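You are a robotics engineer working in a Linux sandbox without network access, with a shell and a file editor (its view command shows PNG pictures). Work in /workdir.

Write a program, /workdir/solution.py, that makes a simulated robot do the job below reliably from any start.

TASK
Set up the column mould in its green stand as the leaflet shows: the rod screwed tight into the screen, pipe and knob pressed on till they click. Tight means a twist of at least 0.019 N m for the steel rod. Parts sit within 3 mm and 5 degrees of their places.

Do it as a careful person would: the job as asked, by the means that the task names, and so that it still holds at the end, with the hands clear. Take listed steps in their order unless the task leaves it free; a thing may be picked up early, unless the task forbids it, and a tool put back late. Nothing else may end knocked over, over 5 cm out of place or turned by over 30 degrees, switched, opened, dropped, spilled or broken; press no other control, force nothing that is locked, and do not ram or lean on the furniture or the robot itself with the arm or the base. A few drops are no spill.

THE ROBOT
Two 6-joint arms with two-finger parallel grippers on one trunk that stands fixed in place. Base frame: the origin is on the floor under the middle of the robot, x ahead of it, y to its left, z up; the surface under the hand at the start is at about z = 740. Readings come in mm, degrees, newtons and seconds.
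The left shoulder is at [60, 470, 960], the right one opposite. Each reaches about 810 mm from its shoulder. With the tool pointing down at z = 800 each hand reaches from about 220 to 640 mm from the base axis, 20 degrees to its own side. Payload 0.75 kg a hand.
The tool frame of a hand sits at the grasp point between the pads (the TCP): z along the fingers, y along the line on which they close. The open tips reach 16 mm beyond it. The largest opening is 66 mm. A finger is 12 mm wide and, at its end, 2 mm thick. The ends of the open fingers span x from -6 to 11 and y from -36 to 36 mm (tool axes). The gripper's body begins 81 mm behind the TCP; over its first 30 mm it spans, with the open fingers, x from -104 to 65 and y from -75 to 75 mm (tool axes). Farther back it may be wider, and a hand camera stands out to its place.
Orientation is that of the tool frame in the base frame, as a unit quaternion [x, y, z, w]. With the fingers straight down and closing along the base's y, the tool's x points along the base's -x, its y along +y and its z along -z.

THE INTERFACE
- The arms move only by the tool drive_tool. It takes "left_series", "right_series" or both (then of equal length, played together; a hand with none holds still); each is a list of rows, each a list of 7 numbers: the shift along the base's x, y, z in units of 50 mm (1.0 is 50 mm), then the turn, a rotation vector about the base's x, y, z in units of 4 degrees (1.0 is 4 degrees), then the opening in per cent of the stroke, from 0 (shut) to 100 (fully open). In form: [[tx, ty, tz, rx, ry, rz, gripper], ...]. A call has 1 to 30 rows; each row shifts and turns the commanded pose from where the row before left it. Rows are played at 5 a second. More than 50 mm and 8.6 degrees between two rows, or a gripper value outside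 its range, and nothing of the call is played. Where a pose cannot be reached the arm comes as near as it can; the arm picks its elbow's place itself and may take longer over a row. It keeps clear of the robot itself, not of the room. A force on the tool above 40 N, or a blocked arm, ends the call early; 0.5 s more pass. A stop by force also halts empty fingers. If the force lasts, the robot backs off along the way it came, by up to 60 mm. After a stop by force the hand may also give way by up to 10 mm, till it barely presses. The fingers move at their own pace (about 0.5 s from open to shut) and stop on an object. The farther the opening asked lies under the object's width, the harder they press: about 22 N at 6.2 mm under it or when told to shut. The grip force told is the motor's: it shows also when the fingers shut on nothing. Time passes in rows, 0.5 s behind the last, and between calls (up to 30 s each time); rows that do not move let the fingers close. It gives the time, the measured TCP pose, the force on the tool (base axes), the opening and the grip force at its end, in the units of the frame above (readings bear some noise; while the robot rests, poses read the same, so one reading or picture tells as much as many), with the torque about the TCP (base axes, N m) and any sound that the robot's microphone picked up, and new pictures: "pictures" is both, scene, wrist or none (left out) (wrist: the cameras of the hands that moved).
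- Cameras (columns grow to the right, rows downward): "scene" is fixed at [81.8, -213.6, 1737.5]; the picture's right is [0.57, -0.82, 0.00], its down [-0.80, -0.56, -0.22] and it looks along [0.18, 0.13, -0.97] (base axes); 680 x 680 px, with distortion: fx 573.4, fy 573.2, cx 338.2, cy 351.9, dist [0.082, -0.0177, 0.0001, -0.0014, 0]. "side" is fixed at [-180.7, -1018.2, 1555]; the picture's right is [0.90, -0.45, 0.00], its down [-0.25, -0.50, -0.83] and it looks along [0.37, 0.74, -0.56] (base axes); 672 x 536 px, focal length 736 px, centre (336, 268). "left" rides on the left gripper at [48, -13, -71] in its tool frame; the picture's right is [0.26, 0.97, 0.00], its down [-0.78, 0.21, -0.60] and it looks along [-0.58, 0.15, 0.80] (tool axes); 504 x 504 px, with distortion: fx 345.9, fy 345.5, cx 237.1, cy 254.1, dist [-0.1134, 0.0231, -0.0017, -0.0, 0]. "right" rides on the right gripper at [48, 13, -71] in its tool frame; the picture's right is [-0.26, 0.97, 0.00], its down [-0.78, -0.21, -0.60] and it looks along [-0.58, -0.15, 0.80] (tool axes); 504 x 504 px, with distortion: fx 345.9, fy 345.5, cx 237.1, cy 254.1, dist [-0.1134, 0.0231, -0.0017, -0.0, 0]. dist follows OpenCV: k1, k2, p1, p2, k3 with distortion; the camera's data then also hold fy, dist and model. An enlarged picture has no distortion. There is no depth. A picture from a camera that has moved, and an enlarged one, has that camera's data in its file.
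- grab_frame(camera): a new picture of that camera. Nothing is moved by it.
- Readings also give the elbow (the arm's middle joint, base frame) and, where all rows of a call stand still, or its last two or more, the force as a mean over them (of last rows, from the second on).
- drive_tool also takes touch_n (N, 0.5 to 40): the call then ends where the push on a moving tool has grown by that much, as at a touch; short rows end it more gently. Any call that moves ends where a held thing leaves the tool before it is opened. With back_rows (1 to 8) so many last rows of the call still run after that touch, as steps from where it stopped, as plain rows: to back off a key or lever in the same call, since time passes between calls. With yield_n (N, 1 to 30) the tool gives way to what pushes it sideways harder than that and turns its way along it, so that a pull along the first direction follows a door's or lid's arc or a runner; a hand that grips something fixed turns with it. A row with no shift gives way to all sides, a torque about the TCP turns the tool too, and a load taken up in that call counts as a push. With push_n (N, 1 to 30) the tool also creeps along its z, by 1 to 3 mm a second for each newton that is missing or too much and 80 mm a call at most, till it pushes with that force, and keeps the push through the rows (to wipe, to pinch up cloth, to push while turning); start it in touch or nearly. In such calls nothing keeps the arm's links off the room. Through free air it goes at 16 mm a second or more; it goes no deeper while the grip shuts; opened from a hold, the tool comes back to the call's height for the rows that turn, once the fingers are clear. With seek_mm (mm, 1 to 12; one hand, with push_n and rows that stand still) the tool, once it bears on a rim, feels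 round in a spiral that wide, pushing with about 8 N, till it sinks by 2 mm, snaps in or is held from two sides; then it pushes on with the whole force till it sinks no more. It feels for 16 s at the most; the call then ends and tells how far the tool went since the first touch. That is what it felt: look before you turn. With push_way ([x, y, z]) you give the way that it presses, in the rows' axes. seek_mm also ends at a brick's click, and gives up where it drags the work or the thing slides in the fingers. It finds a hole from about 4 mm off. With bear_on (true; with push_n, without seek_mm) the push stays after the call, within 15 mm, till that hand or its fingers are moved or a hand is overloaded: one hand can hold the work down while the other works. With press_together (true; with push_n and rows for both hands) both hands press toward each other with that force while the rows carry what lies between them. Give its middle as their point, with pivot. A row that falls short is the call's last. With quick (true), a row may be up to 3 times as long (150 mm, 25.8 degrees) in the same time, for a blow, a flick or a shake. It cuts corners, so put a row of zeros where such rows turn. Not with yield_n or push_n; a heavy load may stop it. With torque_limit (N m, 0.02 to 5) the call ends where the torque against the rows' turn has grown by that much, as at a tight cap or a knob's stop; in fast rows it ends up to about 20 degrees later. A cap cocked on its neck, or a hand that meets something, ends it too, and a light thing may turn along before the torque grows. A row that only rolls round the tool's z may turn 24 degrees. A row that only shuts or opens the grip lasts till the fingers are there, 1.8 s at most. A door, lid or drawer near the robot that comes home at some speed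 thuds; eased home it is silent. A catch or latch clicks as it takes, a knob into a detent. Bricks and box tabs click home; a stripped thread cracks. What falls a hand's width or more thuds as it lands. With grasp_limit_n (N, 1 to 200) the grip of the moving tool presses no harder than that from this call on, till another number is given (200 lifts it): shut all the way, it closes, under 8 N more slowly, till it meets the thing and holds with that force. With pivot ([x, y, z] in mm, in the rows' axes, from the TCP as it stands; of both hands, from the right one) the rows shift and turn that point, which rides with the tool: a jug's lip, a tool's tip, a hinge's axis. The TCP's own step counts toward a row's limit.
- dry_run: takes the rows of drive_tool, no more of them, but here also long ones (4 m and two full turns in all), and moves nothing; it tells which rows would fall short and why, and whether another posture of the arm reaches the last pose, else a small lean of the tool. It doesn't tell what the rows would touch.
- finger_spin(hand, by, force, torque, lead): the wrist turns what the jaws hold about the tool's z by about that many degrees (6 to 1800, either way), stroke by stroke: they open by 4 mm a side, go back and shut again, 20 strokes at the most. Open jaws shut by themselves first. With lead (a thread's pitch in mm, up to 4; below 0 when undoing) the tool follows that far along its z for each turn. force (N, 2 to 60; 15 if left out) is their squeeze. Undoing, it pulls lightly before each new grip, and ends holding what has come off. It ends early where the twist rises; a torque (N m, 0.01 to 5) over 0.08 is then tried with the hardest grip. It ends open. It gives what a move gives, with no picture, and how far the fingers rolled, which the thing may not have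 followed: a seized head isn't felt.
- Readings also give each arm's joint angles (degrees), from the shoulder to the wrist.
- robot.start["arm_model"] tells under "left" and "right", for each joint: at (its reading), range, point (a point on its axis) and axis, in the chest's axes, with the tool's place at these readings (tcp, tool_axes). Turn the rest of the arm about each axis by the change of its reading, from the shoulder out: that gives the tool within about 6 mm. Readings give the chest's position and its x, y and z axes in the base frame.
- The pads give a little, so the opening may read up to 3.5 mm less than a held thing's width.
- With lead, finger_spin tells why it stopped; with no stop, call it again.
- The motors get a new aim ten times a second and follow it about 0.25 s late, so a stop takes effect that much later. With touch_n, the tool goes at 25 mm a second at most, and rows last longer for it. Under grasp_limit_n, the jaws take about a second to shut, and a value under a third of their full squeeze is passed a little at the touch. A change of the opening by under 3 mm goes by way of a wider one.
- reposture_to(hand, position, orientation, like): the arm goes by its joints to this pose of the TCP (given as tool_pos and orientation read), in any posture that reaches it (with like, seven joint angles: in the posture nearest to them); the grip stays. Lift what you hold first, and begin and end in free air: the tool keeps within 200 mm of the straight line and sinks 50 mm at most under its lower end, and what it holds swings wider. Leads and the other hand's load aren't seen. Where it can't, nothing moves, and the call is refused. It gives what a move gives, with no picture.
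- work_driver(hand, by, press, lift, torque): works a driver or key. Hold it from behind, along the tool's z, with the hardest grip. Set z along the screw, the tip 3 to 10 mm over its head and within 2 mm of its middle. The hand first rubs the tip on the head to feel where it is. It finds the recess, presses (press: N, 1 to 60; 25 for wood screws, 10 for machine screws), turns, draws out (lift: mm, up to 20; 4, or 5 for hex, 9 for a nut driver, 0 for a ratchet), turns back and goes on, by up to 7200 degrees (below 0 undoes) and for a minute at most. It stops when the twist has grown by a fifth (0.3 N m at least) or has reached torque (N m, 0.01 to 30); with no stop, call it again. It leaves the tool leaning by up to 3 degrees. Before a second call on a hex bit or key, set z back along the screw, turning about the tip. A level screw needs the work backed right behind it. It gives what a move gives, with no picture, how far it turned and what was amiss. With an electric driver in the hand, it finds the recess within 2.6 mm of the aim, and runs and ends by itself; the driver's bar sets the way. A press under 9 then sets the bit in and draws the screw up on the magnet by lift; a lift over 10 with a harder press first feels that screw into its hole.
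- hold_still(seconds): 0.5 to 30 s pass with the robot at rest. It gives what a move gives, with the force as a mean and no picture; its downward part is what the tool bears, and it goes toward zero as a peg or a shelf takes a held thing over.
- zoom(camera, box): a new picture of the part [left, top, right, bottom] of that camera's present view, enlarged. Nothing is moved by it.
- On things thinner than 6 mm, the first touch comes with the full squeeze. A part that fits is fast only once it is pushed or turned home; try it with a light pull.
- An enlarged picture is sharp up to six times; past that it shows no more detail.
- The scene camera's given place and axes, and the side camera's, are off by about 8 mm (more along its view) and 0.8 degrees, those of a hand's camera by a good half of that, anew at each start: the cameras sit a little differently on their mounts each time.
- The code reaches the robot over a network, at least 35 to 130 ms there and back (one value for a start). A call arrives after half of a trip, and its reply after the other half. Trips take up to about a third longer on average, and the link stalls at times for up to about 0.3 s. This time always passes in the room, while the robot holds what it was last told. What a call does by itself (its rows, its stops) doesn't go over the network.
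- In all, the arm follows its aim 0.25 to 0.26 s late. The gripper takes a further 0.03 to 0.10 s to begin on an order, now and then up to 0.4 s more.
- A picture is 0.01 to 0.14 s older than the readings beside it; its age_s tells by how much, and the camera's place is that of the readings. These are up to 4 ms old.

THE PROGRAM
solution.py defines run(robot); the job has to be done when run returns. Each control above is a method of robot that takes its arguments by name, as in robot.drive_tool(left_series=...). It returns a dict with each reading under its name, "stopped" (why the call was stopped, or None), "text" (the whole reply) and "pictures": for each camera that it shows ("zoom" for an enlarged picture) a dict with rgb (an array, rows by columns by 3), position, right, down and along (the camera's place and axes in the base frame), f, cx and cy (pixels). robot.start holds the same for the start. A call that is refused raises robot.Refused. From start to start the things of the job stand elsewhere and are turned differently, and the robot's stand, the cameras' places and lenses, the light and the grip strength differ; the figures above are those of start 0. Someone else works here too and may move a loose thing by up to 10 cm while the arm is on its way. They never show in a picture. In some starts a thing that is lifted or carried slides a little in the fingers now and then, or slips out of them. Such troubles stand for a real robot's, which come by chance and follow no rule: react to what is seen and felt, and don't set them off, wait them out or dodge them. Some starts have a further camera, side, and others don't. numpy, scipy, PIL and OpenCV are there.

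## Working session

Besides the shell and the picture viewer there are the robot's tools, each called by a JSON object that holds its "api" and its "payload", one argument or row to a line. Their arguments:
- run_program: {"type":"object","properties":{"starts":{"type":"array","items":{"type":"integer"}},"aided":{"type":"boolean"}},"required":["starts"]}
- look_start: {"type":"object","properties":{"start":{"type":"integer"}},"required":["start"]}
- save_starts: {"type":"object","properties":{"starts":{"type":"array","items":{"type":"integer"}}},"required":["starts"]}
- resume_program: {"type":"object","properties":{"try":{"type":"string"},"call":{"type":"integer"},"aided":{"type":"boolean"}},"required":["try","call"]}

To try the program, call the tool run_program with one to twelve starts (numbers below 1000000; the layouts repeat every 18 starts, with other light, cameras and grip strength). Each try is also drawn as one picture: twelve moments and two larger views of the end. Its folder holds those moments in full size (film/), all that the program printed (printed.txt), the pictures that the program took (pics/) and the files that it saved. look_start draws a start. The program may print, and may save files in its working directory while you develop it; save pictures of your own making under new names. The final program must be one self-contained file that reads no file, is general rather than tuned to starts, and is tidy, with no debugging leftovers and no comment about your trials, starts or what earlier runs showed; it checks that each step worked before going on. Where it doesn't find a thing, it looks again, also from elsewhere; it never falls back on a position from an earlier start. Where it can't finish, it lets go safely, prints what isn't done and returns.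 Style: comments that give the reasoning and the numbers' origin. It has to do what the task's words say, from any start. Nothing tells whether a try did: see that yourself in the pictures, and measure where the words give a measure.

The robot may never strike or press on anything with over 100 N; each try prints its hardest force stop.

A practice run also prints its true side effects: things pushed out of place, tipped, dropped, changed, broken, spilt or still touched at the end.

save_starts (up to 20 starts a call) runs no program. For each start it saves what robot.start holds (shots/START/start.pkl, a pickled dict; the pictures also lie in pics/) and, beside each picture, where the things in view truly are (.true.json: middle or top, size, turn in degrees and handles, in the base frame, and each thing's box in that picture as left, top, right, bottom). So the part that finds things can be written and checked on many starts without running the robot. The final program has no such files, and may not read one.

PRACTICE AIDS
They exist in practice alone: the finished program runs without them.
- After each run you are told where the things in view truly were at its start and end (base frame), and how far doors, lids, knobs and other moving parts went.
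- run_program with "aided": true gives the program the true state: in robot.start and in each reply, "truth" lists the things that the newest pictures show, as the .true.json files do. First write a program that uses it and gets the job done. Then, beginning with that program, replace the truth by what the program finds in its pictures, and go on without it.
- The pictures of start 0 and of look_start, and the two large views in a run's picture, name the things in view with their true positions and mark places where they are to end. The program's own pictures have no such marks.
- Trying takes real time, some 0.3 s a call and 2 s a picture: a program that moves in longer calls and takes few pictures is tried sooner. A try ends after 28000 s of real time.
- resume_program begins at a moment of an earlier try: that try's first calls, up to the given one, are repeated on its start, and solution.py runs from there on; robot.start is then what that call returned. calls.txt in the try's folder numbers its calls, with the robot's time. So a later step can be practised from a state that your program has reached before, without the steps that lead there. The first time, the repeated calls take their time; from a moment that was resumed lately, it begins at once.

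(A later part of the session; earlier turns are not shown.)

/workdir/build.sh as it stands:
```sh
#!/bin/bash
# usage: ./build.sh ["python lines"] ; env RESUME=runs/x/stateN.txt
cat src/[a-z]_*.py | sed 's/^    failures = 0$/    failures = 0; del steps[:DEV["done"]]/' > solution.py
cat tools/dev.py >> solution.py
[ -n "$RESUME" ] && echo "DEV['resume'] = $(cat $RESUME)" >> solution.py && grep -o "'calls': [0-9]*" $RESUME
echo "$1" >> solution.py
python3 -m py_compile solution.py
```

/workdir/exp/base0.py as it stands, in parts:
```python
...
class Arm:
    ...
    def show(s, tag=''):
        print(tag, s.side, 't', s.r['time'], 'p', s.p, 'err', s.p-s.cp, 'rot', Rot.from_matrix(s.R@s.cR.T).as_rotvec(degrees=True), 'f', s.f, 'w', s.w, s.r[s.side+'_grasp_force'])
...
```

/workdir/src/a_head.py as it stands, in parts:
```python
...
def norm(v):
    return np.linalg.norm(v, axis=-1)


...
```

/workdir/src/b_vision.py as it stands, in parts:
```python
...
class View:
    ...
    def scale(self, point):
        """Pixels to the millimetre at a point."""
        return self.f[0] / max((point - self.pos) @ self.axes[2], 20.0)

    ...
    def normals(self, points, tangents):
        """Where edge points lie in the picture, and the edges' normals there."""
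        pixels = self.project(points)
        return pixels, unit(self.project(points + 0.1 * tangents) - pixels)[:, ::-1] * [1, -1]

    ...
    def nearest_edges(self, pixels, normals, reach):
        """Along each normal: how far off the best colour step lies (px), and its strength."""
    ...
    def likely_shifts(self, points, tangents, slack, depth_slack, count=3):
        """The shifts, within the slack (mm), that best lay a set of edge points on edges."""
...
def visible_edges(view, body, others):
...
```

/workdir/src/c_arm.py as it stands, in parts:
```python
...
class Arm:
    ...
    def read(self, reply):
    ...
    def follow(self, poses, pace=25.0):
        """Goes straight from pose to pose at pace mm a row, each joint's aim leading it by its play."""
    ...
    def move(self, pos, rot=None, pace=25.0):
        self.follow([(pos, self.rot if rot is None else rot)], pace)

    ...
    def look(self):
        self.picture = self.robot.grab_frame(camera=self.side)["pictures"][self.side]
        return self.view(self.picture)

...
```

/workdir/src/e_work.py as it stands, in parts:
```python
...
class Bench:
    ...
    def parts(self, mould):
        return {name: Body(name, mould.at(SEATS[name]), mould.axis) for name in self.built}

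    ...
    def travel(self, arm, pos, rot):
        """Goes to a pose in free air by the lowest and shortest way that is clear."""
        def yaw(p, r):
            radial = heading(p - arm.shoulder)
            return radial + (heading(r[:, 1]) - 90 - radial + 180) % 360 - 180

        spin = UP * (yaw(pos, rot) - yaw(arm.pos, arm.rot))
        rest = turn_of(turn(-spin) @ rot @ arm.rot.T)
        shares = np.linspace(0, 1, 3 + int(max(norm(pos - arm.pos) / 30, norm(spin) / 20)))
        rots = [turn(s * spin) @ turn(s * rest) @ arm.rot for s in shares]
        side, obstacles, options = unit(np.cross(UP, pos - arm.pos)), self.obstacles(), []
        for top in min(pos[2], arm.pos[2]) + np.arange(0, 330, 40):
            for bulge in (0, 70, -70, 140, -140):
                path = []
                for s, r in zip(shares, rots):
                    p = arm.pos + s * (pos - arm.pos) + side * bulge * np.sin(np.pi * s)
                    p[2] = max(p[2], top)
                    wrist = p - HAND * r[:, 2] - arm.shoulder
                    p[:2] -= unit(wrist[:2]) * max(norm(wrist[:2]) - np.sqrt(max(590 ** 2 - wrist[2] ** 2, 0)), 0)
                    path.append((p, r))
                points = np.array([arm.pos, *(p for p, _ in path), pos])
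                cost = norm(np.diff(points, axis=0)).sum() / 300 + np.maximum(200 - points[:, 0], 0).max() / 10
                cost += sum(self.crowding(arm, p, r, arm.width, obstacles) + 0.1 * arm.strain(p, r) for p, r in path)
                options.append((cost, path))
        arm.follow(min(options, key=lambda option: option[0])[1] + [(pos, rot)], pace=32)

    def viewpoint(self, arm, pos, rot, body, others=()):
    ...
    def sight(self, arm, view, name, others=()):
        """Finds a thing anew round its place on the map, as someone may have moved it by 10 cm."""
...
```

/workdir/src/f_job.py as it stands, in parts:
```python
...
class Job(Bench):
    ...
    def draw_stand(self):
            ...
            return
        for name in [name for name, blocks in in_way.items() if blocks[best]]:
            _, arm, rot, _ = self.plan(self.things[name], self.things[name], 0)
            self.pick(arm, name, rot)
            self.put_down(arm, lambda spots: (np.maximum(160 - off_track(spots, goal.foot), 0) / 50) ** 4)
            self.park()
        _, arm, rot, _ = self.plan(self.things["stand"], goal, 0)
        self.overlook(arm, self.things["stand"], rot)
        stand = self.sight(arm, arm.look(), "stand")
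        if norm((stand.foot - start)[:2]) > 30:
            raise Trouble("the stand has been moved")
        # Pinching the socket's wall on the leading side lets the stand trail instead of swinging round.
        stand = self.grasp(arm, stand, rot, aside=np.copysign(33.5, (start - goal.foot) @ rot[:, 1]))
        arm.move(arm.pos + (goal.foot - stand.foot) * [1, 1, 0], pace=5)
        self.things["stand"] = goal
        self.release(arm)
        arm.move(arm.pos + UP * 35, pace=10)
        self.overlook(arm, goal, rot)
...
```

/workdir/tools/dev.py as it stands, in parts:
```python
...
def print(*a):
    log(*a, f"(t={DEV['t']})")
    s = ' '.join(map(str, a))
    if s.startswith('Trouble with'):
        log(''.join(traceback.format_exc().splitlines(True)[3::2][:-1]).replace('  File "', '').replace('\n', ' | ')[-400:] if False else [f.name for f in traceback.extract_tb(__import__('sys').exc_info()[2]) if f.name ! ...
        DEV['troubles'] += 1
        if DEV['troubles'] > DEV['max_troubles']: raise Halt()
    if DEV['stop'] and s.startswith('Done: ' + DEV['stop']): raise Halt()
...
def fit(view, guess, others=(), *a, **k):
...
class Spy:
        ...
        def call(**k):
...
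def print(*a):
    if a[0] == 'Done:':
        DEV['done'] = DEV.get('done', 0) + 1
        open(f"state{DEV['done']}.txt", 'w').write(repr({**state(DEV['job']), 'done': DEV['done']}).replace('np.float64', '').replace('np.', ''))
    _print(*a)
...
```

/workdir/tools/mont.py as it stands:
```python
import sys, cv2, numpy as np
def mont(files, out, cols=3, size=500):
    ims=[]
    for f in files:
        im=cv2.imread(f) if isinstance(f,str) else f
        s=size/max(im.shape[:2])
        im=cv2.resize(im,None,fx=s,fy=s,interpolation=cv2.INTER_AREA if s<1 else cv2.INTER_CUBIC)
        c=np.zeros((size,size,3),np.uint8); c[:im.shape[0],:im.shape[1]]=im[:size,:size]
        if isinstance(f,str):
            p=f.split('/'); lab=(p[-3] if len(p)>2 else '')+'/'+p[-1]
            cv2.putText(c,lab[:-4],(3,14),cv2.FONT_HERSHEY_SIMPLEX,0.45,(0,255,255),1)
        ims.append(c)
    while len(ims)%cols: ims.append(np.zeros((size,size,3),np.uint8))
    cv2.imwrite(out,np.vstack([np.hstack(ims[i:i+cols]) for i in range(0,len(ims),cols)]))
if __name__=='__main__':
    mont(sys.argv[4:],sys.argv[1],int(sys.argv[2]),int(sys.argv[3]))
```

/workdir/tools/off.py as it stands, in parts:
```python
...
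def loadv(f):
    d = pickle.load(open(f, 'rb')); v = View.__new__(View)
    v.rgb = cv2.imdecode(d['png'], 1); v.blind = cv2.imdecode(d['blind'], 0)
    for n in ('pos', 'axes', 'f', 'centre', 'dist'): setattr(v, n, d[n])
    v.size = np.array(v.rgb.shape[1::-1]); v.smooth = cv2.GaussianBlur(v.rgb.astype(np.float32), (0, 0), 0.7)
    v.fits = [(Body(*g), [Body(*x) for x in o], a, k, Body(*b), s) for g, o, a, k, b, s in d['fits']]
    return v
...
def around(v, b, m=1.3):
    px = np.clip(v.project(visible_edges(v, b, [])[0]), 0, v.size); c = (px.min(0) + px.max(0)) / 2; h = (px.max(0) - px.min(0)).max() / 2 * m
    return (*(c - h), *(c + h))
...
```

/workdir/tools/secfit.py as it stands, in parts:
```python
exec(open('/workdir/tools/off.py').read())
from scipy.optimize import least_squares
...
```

```bash
cd /workdir && cat > show.sh <<'E'
#!/bin/bash
# ./show.sh dir [from call] [to call] ; env V=1 shows moves
d=$(ls -d runs/$1* | tail -1); echo $d
awk -v a=${2:-0} -v b=${3:-99999} '{ if (match($0,/^\[[0-9]+\]/)) n=substr($0,2,RLENGTH-2)+0; if (n>=a && n<=b) print }' $d/out.txt | ( [ -n "$V" ] && cat || grep -v '\]       \. ' ) | sed 's/  */ /g' | cut -c1-${W:-200}
E
cat > pics.sh <<'E'
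#!/bin/bash
# ./pics.sh dir cols size calls...
d=$(ls -d runs/$1* | tail -1); c=$2; s=$3; shift 3
python3 tools/mont.py tmp/a.png $c $s $(for n in "$@"; do ls $d/v$(printf %04d $n)*.jpg; done)
E
chmod +x pics.sh; V=1 ./show.sh 033
```

```text
runs/033_start6
[1] . move left [ 319.8 468.9 1046. ] err [-0.1 -1. 5.9] 1.1 F [ 9.3 -0.9 2.2]
[2] . move right [ 319.6 -471.5 1046.4] err [-0.3 -1.4 6.3] 0.6 F [9.7 0.9 1.8]
[3] survey holder bias [0. 0.] {'holder': [569, -233], 'stand': [2, -9], 'cup': [7, -10], 'screen': [6, -10], 'pipe': [3, -12], 'guide': [9, -8], 'collar': [2, -12], 'knob': [6, -8], 'rod': [7, -8]}
[4] calibrate left True [ 49.3 -12.7 -70.5]
[5] calibrate right True [ 46.7 12.8 -71.9]
[5] plan stand [595.5 -64. ]->[595.5 -64. ] right cost 4.7 lean 40 yaws 0 -15
[6] . move right [ 524.2 -110.6 801.5] err [-11.8 -1.5 -17.3] 1.8 F [0.2 0.4 4.8]
[7] fit mould to stand [595.9 -64.9 728.9] tilt [2.3 0.9] q 0.89 n 174 moved [ 0.4 -0.9 -11.1] | stand [594.0, -55.0] z740.0 t0 y-89.0
[7] skew right [ 0.9 -2.3 0. ]
[8] . move right [ 321. -482.7 1052. ] err [ 1.1 -12.6 11.9] 5.0 F [-0.4 0.5 -7.2]
[9] survey stand bias [0. 0.] {'holder': [569, -233], 'stand': [2, -9], 'cup': [7, -10], 'screen': [6, -10], 'pipe': [3, -12], 'guide': [9, -8], 'collar': [2, -12], 'knob': [6, -8], 'rod': [7, -8]}
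[9] Done: finding the stand (t=22.9)
[10] survey stand bias [3.2 0.2] {'holder': [572, -233], 'stand': [5, -9], 'cup': [11, -10], 'screen': [10, -9], 'pipe': [6, -11], 'guide': [12, -7], 'collar': [5, -11], 'knob': [10, -7], 'rod': [10, 
[10] plan collar [463.2 57.7]->[463.2 57.7] left cost 1.1 lean 25 yaws 0 0
[11] . move left [413.7 105.9 838.7] err [ -9. 6.8 -13.1] 1.8 F [-8.3 9.8 4.2]
[12] fit collar [460.7 73.1 734.4] tilt [3.9 1.3] q 0.78 n 201 moved [ 4.5 -7.6 -5.6] | collar [458.0, 69.0] z740.0 t0 y126.0
[12] skew left [ 1.3 -3.9 0. ]
[13] . move left [466.1 75.2 806.3] err [-0.2 -1.6 0.5] 0.4 F [-12.2 10.4 3. ]
[14] fit collar [461.7 71.1 739.6] tilt [-0.8 0.6] q 0.85 n 208 moved [-5.9 -4.3 2.5] | collar [458.0, 69.0] z740.0 t0 y126.0
[15] . collar miss [6.2 0.1] h 55.7 tilt 0.3 push -0.5 F [ 2.2 -1.7 4.3] Tz -0.08 w 65.7 | collar [458.0, 69.0] z740.0 t0 y126.0
[16] . collar miss [2.1 2. ] h 49.7 tilt 0.1 push -0.8 F [-6.1 7.1 3.4] Tz 0.06 w 65.7 | collar [458.0, 69.0] z740.0 t0 y126.0
[17] . collar miss [1. 1.7] h 45.5 tilt 0.3 push -0.3 F [-0.9 2.3 4.3] Tz -0.05 w 65.7 | collar [458.0, 69.0] z740.0 t0 y126.0
[18] . collar miss [0.2 0.6] h 42.0 tilt 0.3 push 0.3 F [-2.3 2.9 5. ] Tz -0.06 w 65.7 | collar [458.0, 69.0] z740.0 t0 y126.0
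[19] . collar miss [-0.1 0.1] h 38.3 tilt 0.2 push 0.2 F [0.4 1.7 5. ] Tz -0.1 w 65.7 | collar [458.0, 69.0] z740.0 t0 y126.0
[20] . collar miss [-0.3 -0. ] h 33.8 tilt 0.2 push -0.1 F [-2.1 1.3 4.6] Tz -0.13 w 65.7 | collar [458.0, 69.0] z740.0 t0 y126.0
[21] . collar miss [-0.2 -0.6] h 33.1 tilt 0.1 push 0.4 F [-0.5 0.9 5.2] Tz -0.07 w 65.7 | collar [458.0, 69.0] z740.0 t0 y126.0
[22] . collar miss [-0.5 -0.2] h 31.8 tilt 0.1 push 0.3 F [0.2 0.3 5.1] Tz -0.08 w 65.7 | collar [458.0, 69.0] z740.0 t0 y126.0
[22] feed collar to 32: 31.8 miss [-0.5 -0.2] push 0.3 | collar [458.0, 69.0] z740.0 t0 y126.0
[23] grip left 0 -> 57.4
[24] . move left [458.5 72. 804.2] err [-0.5 0.6 -3.3] 0.5 F [-0.7 0.1 -8.1]
[25] fit collar [460.2 70.6 759.9] tilt [-0. 0.1] q 0.61 n 170 moved [-0.7 -1.2 -1.4] | collar [456.0, 69.0] z761.0 t0 y126.0
[25] fit collar [466.2 66.2 758.7] tilt [ 2.5 -2.2] q 0.38 n 165 moved [ 8. -8.4 -2.8] | collar [456.0, 69.0] z761.0 t0 y126.0
[25] fit collar [461.8 69.5 758.4] tilt [-4.3 3.1] q 0.38 n 186 moved [-1.8 0.5 -3.1] | collar [456.0, 69.0] z761.0 t0 y126.0
[25] fit collar [461.4 70.5 763.5] tilt [10.1 -9. ] q 0.33 n 156 moved [ 6.2 -7.2 1.2] | collar [456.0, 69.0] z761.0 t0 y126.0
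[25] fit collar [461.5 69.3 759.2] tilt [-10.2 9.4] q 0.26 n 189 moved [-5.1 3.3 -3.1] | collar [456.0, 69.0] z761.0 t0 y126.0
[25] load collar pinch [ 0.3 -0.4 -0.1] h 33.1 axis [-24.4 -0.4] w 57.4
[26] . move left [395.6 267.2 807.9] err [-2.4 4.9 -1.4] 2.5 F [-10.6 3.5 2.7]
[27] fit collar [394.2 267.2 765.2] tilt [ 2. -0.9] q 0.90 n 172 moved [-0.1 0.9 1.6] | collar [392.0, 268.0] z762.0 t3 y80.0
[27] load collar pinch [-0.9 -0.2 0.4] h 31.5 axis [-23.8 -0.4] w 57.4
[28] . collar miss [-0.7 4.2] h 22.2 tilt 1.5 push -0.2 F [-7.5 4.3 5.4] Tz -0.2 w 57.4 | collar [395.0, 265.0] z759.0 t2 y80.0
[29] . collar miss [-1.5 2. ] h 19.0 tilt 1.6 push -1.9 F [-7.9 4. 3.7] Tz -0.2 w 57.4 | collar [395.0, 263.0] z756.0 t2 y80.0
[30] . collar miss [2. 0.5] h 16.4 tilt 0.8 push -0.5 F [-1.4 1.7 5.6] Tz -0.19 w 57.4 | collar [398.0, 262.0] z754.0 t2 y80.0
[31] . collar miss [ 2.4 -0.5] h 13.4 tilt 0.5 push -1.6 F [ 2.5 -0.1 4.6] Tz -0.22 w 57.4 | collar [398.0, 261.0] z751.0 t1 y80.0
[32] . collar miss [ 0.5 -0.1] h 10.6 tilt 0.5 push -0.8 F [ 3. -0.3 5.5] Tz -0.18 w 57.4 | collar [396.0, 261.0] z748.0 t1 y80.0
[33] . collar miss [0.1 0.2] h 6.3 tilt 0.5 push -1.4 F [ 2.4 -0.7 4.8] Tz -0.17 w 57.4 | collar [396.0, 261.0] z744.0 t1 y80.0
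[34] . collar miss [-0.6 0.4] h 3.2 tilt 0.5 push -0.8 F [ 3.6 -0.4 5.5] Tz -0.2 w 57.4 | collar [395.0, 261.0] z741.0 t1 y80.0
[35] . collar miss [ 0.2 -0.4] h 2.1 tilt 0.2 push 5.0 F [ 0.7 1.1 11.7] Tz -0.2 w 57.4 | collar [395.0, 261.0] z740.0 t1 y80.0
[36] . collar miss [ 1.1 -1.3] h 1.9 tilt 0.2 push 7.9 F [ 2.6 0.2 14.9] Tz -0.17 w 57.5 | collar [396.0, 260.0] z740.0 t1 y80.0
[36] feed collar to -30: 1.9 miss [ 1.1 -1.3] push 7.9 | collar [396.0, 260.0] z740.0 t1 y80.0
[37] . move left [399.1 259.6 784.7] err [ 0. -0.1 0. ] 0.1 F [-0.5 0. 1.7]
[38] grip left 66 -> 66.0
[39] . move left [398.9 259.9 832.5] err [ 0. -0.3 -1.9] 0.7 F [-0.2 -0.2 -7.7]
[40] . move left [ 323.6 466.5 1043.8] err [ 3.7 -3.4 3.7] 2.5 F [ 1.1 -0.6 -7.7]
[40] plan stand [598.7 -63.8]->[418.2 -59.8] right cost 3.5 lean 35 yaws 0 -45
[41] . move right [ 533. -108.4 811.4] err [-10.1 -2.7 -13.7] 1.3 F [-11.3 -8.5 3.7]
[42] fit mould to stand [597.6 -63.2 733.8] tilt [ 0.2 -0.1] q 0.90 n 187 moved [-1.1 0.6 -6.2] | stand [594.0, -55.0] z740.0 t0 y-89.0
[42] skew right [ 0.9 -2.5 0. ]
[42] Traceback (most recent call last):
 File "solution.py", line 1405, in run
 try: _run(Spy(robot))
 ~~~~^^^^^^^^^^^^
 File "solution.py", line 1284, in run
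 steps[0][1]()
 ~~~~~~~~~~~^^
 File "solution.py", line 1062, in draw_stand
 stand = self.grasp(arm, stand, rot, aside=np.copysign(33.5, (start - goal.foot) @ rot[:, 1]))
 File "solution.py", line 940, in grasp
 arm.grip = opening(body.name)
 ~~~~~~~^^^^^^^^^^^
 File "solution.py", line 749, in opening
 return min(STROKE, GRIPS[name][1] + 26)
 ~~~~~^^^^^^
KeyError: 'mould to stand'
```

```bash
cd /workdir && cat > tools/sub.py <<'E'
def sub(path, old, new, count=1):
    path={'a':'src/a_head.py','b':'src/b_vision.py','c':'src/c_arm.py','d':'src/d_find.py','e':'src/e_work.py','f':'src/f_job.py','dev':'tools/dev.py'}.get(path,path)
    s=open(path).read()
    assert old in s, (path, old)
    open(path,'w').write(s.replace(old,new,count))
def between(path, a, b, new):
    path={'a':'src/a_head.py','b':'src/b_vision.py','c':'src/c_arm.py','d':'src/d_find.py','e':'src/e_work.py','f':'src/f_job.py','dev':'tools/dev.py'}.get(path,path)
    s=open(path).read(); i=s.index(a); j=s.index(b,i+1) if b else len(s)
    open(path,'w').write(s[:i]+new+s[j:])
E
python3 - <<'E'
from tools.sub import *
sub('f','''        stand = self.sight(arm, arm.look(), "stand")
        if norm((stand.foot - start)''','''        stand = self.parts(self.sight(arm, arm.look(), "stand"))["stand"]
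        if norm((stand.foot - start)''')
sub('e','''        arm.follow(min(options, key=lambda option: option[0])[1] + [(pos, rot)], pace=32)
''','''        path = min(options, key=lambda option: option[0])[1]
        # The arm's sag changes with its reach, and is read anew after each leg.
        for end in range((len(path) - 1) % 6 + 1, len(path) + 1, 6):
            arm.follow(path[max(end - 6, 0):end], pace=32)
        arm.move(pos, rot)
''')
E
./pics.sh 033 4 400 12 14 25 27; ./build.sh "DEV['stop']='bringing'; DEV['max_troubles']=1"
```

```text
(no output)
```

View /workdir/tmp/a.png

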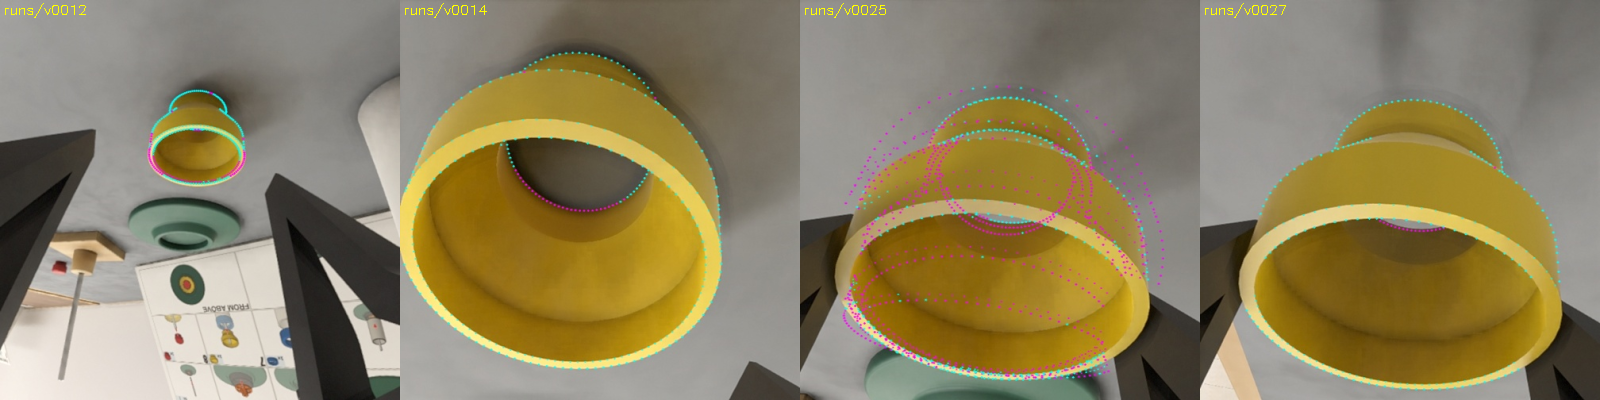

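{"api": "run_program", "payload": {
  "starts": [6],
  "aided": true
}}

```text
start 6: the program ran to its end; ended at 121 s after 81 calls; force stops 0; side effects: none; picture: runs/034_start6/film.png
truly, at the start (base frame, mm): iron stand middle [594.0, -55.0, 752.0], turned -89.0 degrees; end cup middle [405.0, -169.0, 753.0], turned -85.0 degrees; flower screen middle [361.0, -268.0, 751.0], turned 102.0 degrees; rod guide middle [411.0, -350.0, 750.0], turned 75.0 degrees; pouring collar middle [458.0, 69.0, 760.0], turned 126.0 degrees; steel rod middle [562.0, -225.0, 843.0], turned -116.0 degrees; mould pipe middle [527.0, 183.0, 795.0], turned -100.0 degrees; pull knob middle [596.0, -375.0, 751.0], turned -19.0 degrees; rod holder middle [562.0, -225.0, 764.0], turned -116.0 degrees
truly, at the end (base frame, mm): iron stand middle [418.0, -50.0, 752.0], turned -96.0 degrees; end cup middle [405.0, -169.0, 753.0], turned -85.0 degrees; flower screen middle [361.0, -268.0, 751.0], turned 102.0 degrees; rod guide middle [411.0, -350.0, 750.0], turned 75.0 degrees; pouring collar middle [390.0, 258.0, 760.0], turned 65.0 degrees; steel rod middle [562.0, -225.0, 843.0], turned -116.0 degrees; mould pipe middle [527.0, 183.0, 795.0], turned -100.0 degrees; pull knob middle [596.0, -375.0, 751.0], turned -19.0 degrees; rod holder middle [562.0, -225.0, 764.0], turned -116.0 degrees; column mould leaflet middle [778.0, -38.0, 873.0], turned -91.0 degrees
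done 2 troubles 0 calls 81 t 120.6 cpu 15
```

```bash
cd /workdir && V=1 ./show.sh 034 48 | cut -c1-150; cat > exp/r2.py <<'E'
exec(open('tools/off.py').read())
v=loadv('runs/033_start6/v0025.pkl')
g,o,a,k,b,s=v.fits[0]
p,t,ol=visible_edges(v,g,o); some=np.flatnonzero(ol)[::max(1,ol.sum()//70)]
print(v.scale(g.foot),[x.round(1) for x in v.likely_shifts(p[some],t[some],8,8)])
for i in range(4):
    b,s=fit(v,b,slack=1,tilt=4); print(b.foot,np.degrees(b.axis[:2]),s)
E
python3 exp/r2.py
```

```text
runs/034_start6
[48] . collar miss [-0.7 0.1] h 2.4 tilt 0.3 push 0.1 F [ 2. -1.3 6.5] Tz -0.2 w 56.4 | collar [390.0, 260.0] z740.0 t1 y64.0
[49] . collar miss [-0.3 -0.7] h 2.1 tilt 0.2 push 6.9 F [ 0.1 2.1 14. ] Tz -0.2 w 56.4 | collar [391.0, 259.0] z740.0 t1 y65.0
[50] . collar miss [ 0.2 -0.7] h 2.0 tilt 0.3 push 10.2 F [-2.6 2.7 17.6] Tz -0.13 w 56.4 | collar [391.0, 259.0] z740.0 t1 y65.0
[50] feed collar to -30: 2.0 miss [ 0.2 -0.7] push 10.2 | collar [391.0, 259.0] z740.0 t1 y65.0
[51] . move left [393.5 258.8 784.5] err [ 0.1 -0.1 0.1] 0.3 F [ 2.2 -1.7 1.1]
[52] grip left 66 -> 66.1
[53] . move left [394.6 259.2 832.6] err [ 0.3 -0.2 -1.4] 0.3 F [-2. 0.6 -9.4]
[54] . move left [394.8 259.1 832.9] err [ 0.2 -0.1 0.3] 0.2 F [ 1. -0.2 -5.8]
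[55] . move left [358.1 359.9 939.3] err [ 0.9 -4.6 3. ] 1.8 F [ 1.9 -1.3 -7.9]
[56] . move left [ 323.8 472.5 1041.4] err [3.9 2.6 1.3] 1.5 F [ 1.2 -1.5 -8.4]
[57] . move left [ 320.1 470.6 1042.3] err [0.2 0.7 2.2] 0.5 F [-2.6 0.1 -4.6]
[57] plan stand [594.1 -64.9]->[413.6 -60.9] right cost 3.3 lean 35 yaws -0 -45
[58] . move right [ 382.5 -361.6 976. ] err [-2.2 2.7 -1.8] 0.6 F [ 0.1 -1.7 5.4]
[59] . move right [ 458.3 -237.5 893.2] err [-3.3 -1.9 -8.2] 0.9 F [-9.1 -7.2 1.1]
[60] . move right [ 536.5 -106.7 819.2] err [-2.1 0.3 -5.9] 0.7 F [-11.4 -8.6 4.1]
[61] . move right [ 537.6 -106.3 821.1] err [-1. 0.7 -4. ] 0.7 F [-0.7 -1.5 -7. ]
[62] fit mould to stand [593.7 -65.1 729.3] tilt [-0.6 0.2] q 0.66 n 184 moved [ -0.5 -0.2 -10.7] | stand [594.0, -55.0] z740.0 t0 y-89.0
[62] fit mould to stand [591. -65.4 730.3] tilt [1. 1.2] q 0.58 n 185 moved [10.9 9.5 -9.7] | stand [594.0, -55.0] z740.0 t0 y-89.0
[62] skew right [ 0.3 0.8 -0. ]
[63] . move right [567.9 -41.9 777.9] err [-1.4 -1.4 -3.6] 0.5 F [-15.3 -14.3 3.9]
[64] fit stand [595.1 -65.3 732. ] tilt [0.3 0.1] q 0.57 n 115 moved [ 2.5 -0.4 3.2] | stand [594.0, -55.0] z740.0 t0 y-89.0
[65] . stand miss [-3.6 -0.5] h 30.5 tilt 0.1 push -0.1 F [-15. -14. 4.9] Tz 0.02 w 34.2 | stand [594.0, -55.0] z740.0 t0 y-89.0
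[66] . stand miss [-2.4 0.9] h 26.8 tilt 0.1 push -0.2 F [-15.9 -13.9 5. ] Tz 0.04 w 34.2 | stand [594.0, -55.0] z740.0 t0 y-89.0
[67] . stand miss [-2.3 0.6] h 23.0 tilt 0.3 push 1.4 F [-16.4 -14.3 7.1] Tz -0.03 w 34.2 | stand [594.0, -55.0] z740.0 t0 y-89.0
[68] . stand miss [-0.8 1.1] h 22.7 tilt 0.1 push 3.0 F [-17.7 -13.6 9. ] Tz -0.09 w 34.2 | stand [594.0, -55.0] z740.0 t0 y-89.0
[69] . stand miss [0.4 1.9] h 22.9 tilt 0.3 push 1.8 F [-15. -11.6 7.4] Tz -0.04 w 34.2 | stand [594.0, -55.0] z740.0 t0 y-89.0
[70] . stand miss [1.4 2.2] h 22.6 tilt 0.4 push 2.2 F [-2.8 -0.8 6.9] Tz -0.04 w 34.2 | stand [594.0, -55.0] z740.0 t0 y-89.0
[71] . stand miss [1.6 2. ] h 22.6 tilt 0.5 push 2.3 F [-0.4 -0.1 6.9] Tz -0.02 w 33.9 | stand [594.0, -55.0] z740.0 t0 y-89.0
[72] . stand miss [1.8 1.9] h 22.5 tilt 0.7 push 3.4 F [9.3 9.9 7.5] Tz -0.08 w 34.1 | stand [594.0, -55.0] z740.0 t0 y-89.0
[72] feed stand to 21: 22.5 miss [1.8 1.9] push 3.4 | stand [594.0, -55.0] z740.0 t0 y-89.0
[73] grip right 0 -> 8.1
[75] . move right [408.3 -39.4 773. ] err [15.3 -3.7 6.9] 1.7 F [ 15.1 10.8 -13.8]
[76] . move right [408.5 -39.4 773.4] err [0.2 0. 0.4] 0.7 F [ 6.2 2.5 -2.3]
[77] grip right 32 -> 32.4
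[78] . move right [401.9 -36.7 804.8] err [-6.6 2.5 -3.5] 1.2 F [ 5.7 7. -9. ]
[79] . move right [ 358.9 -104.4 882.7] err [ 0.8 -1.4 -2.1] 0.7 F [ 7.3 11.4 -5. ]
[80] . move right [ 356.3 -105.9 822. ] err [-1.8 -2.9 -3.1] 0.3 F [0.7 2.3 3.8]
[81] fit mould to stand [434.1 -67.8 736.1] tilt [0.3 1.2] q 0.94 n 193 moved [20.5 -6.9 -3.9] | stand [418.0, -50.0] z740.0 t0 y-96.0
[81] skew right [1.5 0.5 0. ]
[81] Done: bringing the stand within reach (t=120.6)
[81] HALT
5.246100664553289 [array([ 0.2, -1.5, -2.1]), array([-0.6, -2.8, -1.9]), array([ 1.2, -0.9, -1.3])]
[460.24  70.65 759.89] [-0.04  0.07] 0.611764705882353
[460.23  70.65 759.89] [-0.04  0.07] 0.611764705882353
[460.23  70.65 759.89] [-0.03  0.07] 0.611764705882353
[460.24  70.65 759.88] [-0.04  0.08] 0.611764705882353
```

```bash
cd /workdir && ./show.sh 034 0 35 | cut -c1-170; cat > tools/ov.py <<'E'
# python3 tools/ov.py run call[:fit index] ... -> enlarged overlays
import sys
exec(open('/workdir/tools/off.py').read())
d=sorted(glob.glob('/workdir/runs/'+sys.argv[1]+'*'))[-1]; ims=[]
for a in sys.argv[2:]:
    c,*i=a.split(':'); v=loadv(f'{d}/v{int(c.rstrip("b")):04d}{"b" if c.endswith("b") else ""}.pkl')
    f=v.fits[int(i[0])] if i else max(v.fits,key=lambda f:f[5]); b=f[4]
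    box=around(v,b,1.15); k=600/(box[2]-box[0])
    im = cv2.resize((255 * (v.rgb[..., ::-1] / 255) ** 0.7).astype(np.uint8), None, fx=k, fy=k, interpolation=cv2.INTER_CUBIC)
    p, t, o = visible_edges(v, b, f[1]); px, nr = v.normals(p, t); off, st = v.nearest_edges(px, nr, 2)
    for q, g, ol in zip(px, (np.abs(off) < 1) & (st > 2.5), o):
        cv2.circle(im, tuple(np.rint(((q + .5) * k - .5) * 16).astype(int)), 20 if ol else 10, (255, 255, 0) if g else (255, 0, 255), -1, cv2.LINE_AA, 4)
    im=cv2.warpAffine(im,np.float32([[1,0,-box[0]*k],[0,1,-box[1]*k]]),(600,600)); cv2.putText(im,f'{a} {b.name} {f[5]:.2f}',(5,18),0,0.6,(0,255,255),1); ims.append(im)
n=min(3,len(ims)) if len(ims)!=4 else 2
while len(ims)%n: ims.append(ims[0]*0)
cv2.imwrite('/workdir/tmp/a.png',np.vstack([np.hstack(ims[i:i+n]) for i in range(0,len(ims),n)]))
E
python3 tools/ov.py 034 62 64 81; cp tmp/a.png tmp/b.png; python3 tools/ov.py 033 25 27 14; python3 -c "
import cv2,numpy as np
cv2.imwrite('tmp/a.png',np.vstack([cv2.imread('tmp/b.png'),cv2.imread('tmp/a.png')]))"
```

```text
runs/034_start6
[8] survey holder bias [0. 0.] {'holder': [569, -233], 'stand': [2, -9], 'cup': [7, -10], 'screen': [6, -10], 'pipe': [3, -12], 'guide': [9, -8], 'collar': [2, -12], 'kno
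[9] calibrate left True [ 49.3 -12.7 -70.5]
[10] calibrate right True [ 46.7 12.8 -71.9]
[10] plan stand [595.5 -64. ]->[595.5 -64. ] right cost 4.7 lean 40 yaws 0 -15
[15] fit mould to stand [594.4 -65.2 728.8] tilt [-0.1 0.2] q 0.65 n 182 moved [ -1.1 -1.2 -11.2] | stand [594.0, -55.0] z740.0 t0 y-89.0
[15] fit mould to stand [577.8 -73.3 733.5] tilt [-1.7 -1. ] q 0.44 n 169 moved [ 8.3 0.7 -6.5] | stand [594.0, -55.0] z740.0 t0 y-89.0
[15] skew right [0.2 0.1 0. ]
[20] survey stand bias [0. 0.] {'holder': [569, -233], 'stand': [2, -9], 'cup': [7, -10], 'screen': [6, -10], 'pipe': [3, -12], 'guide': [9, -8], 'collar': [2, -12], 'kno
[20] Done: finding the stand (t=32.1)
[21] survey stand bias [-1.4 -0.9] {'holder': [567, -234], 'stand': [0, -10], 'cup': [6, -11], 'screen': [5, -10], 'pipe': [1, -12], 'guide': [8, -8], 'collar': [1, -12],
[21] plan collar [458.6 56.6]->[458.6 56.6] left cost 1.0 lean 25 yaws 15 15
[26] fit collar [457.3 74.6 736.3] tilt [2.6 2.3] q 0.99 n 221 moved [ 5.4 -2.7 -3.7] | collar [458.0, 69.0] z740.0 t0 y126.0
[26] skew left [ 2.3 -2.6 0. ]
[28] fit collar [461.8 74.1 738.9] tilt [ 0.1 -0.2] q 0.84 n 221 moved [-0.8 -5.2 0.5] | collar [458.0, 69.0] z740.0 t0 y126.0
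[35] feed collar to 32: 32.0 miss [ 1.2 -1.1] push -0.7 | collar [458.0, 69.0] z740.0 t0 y126.0
```

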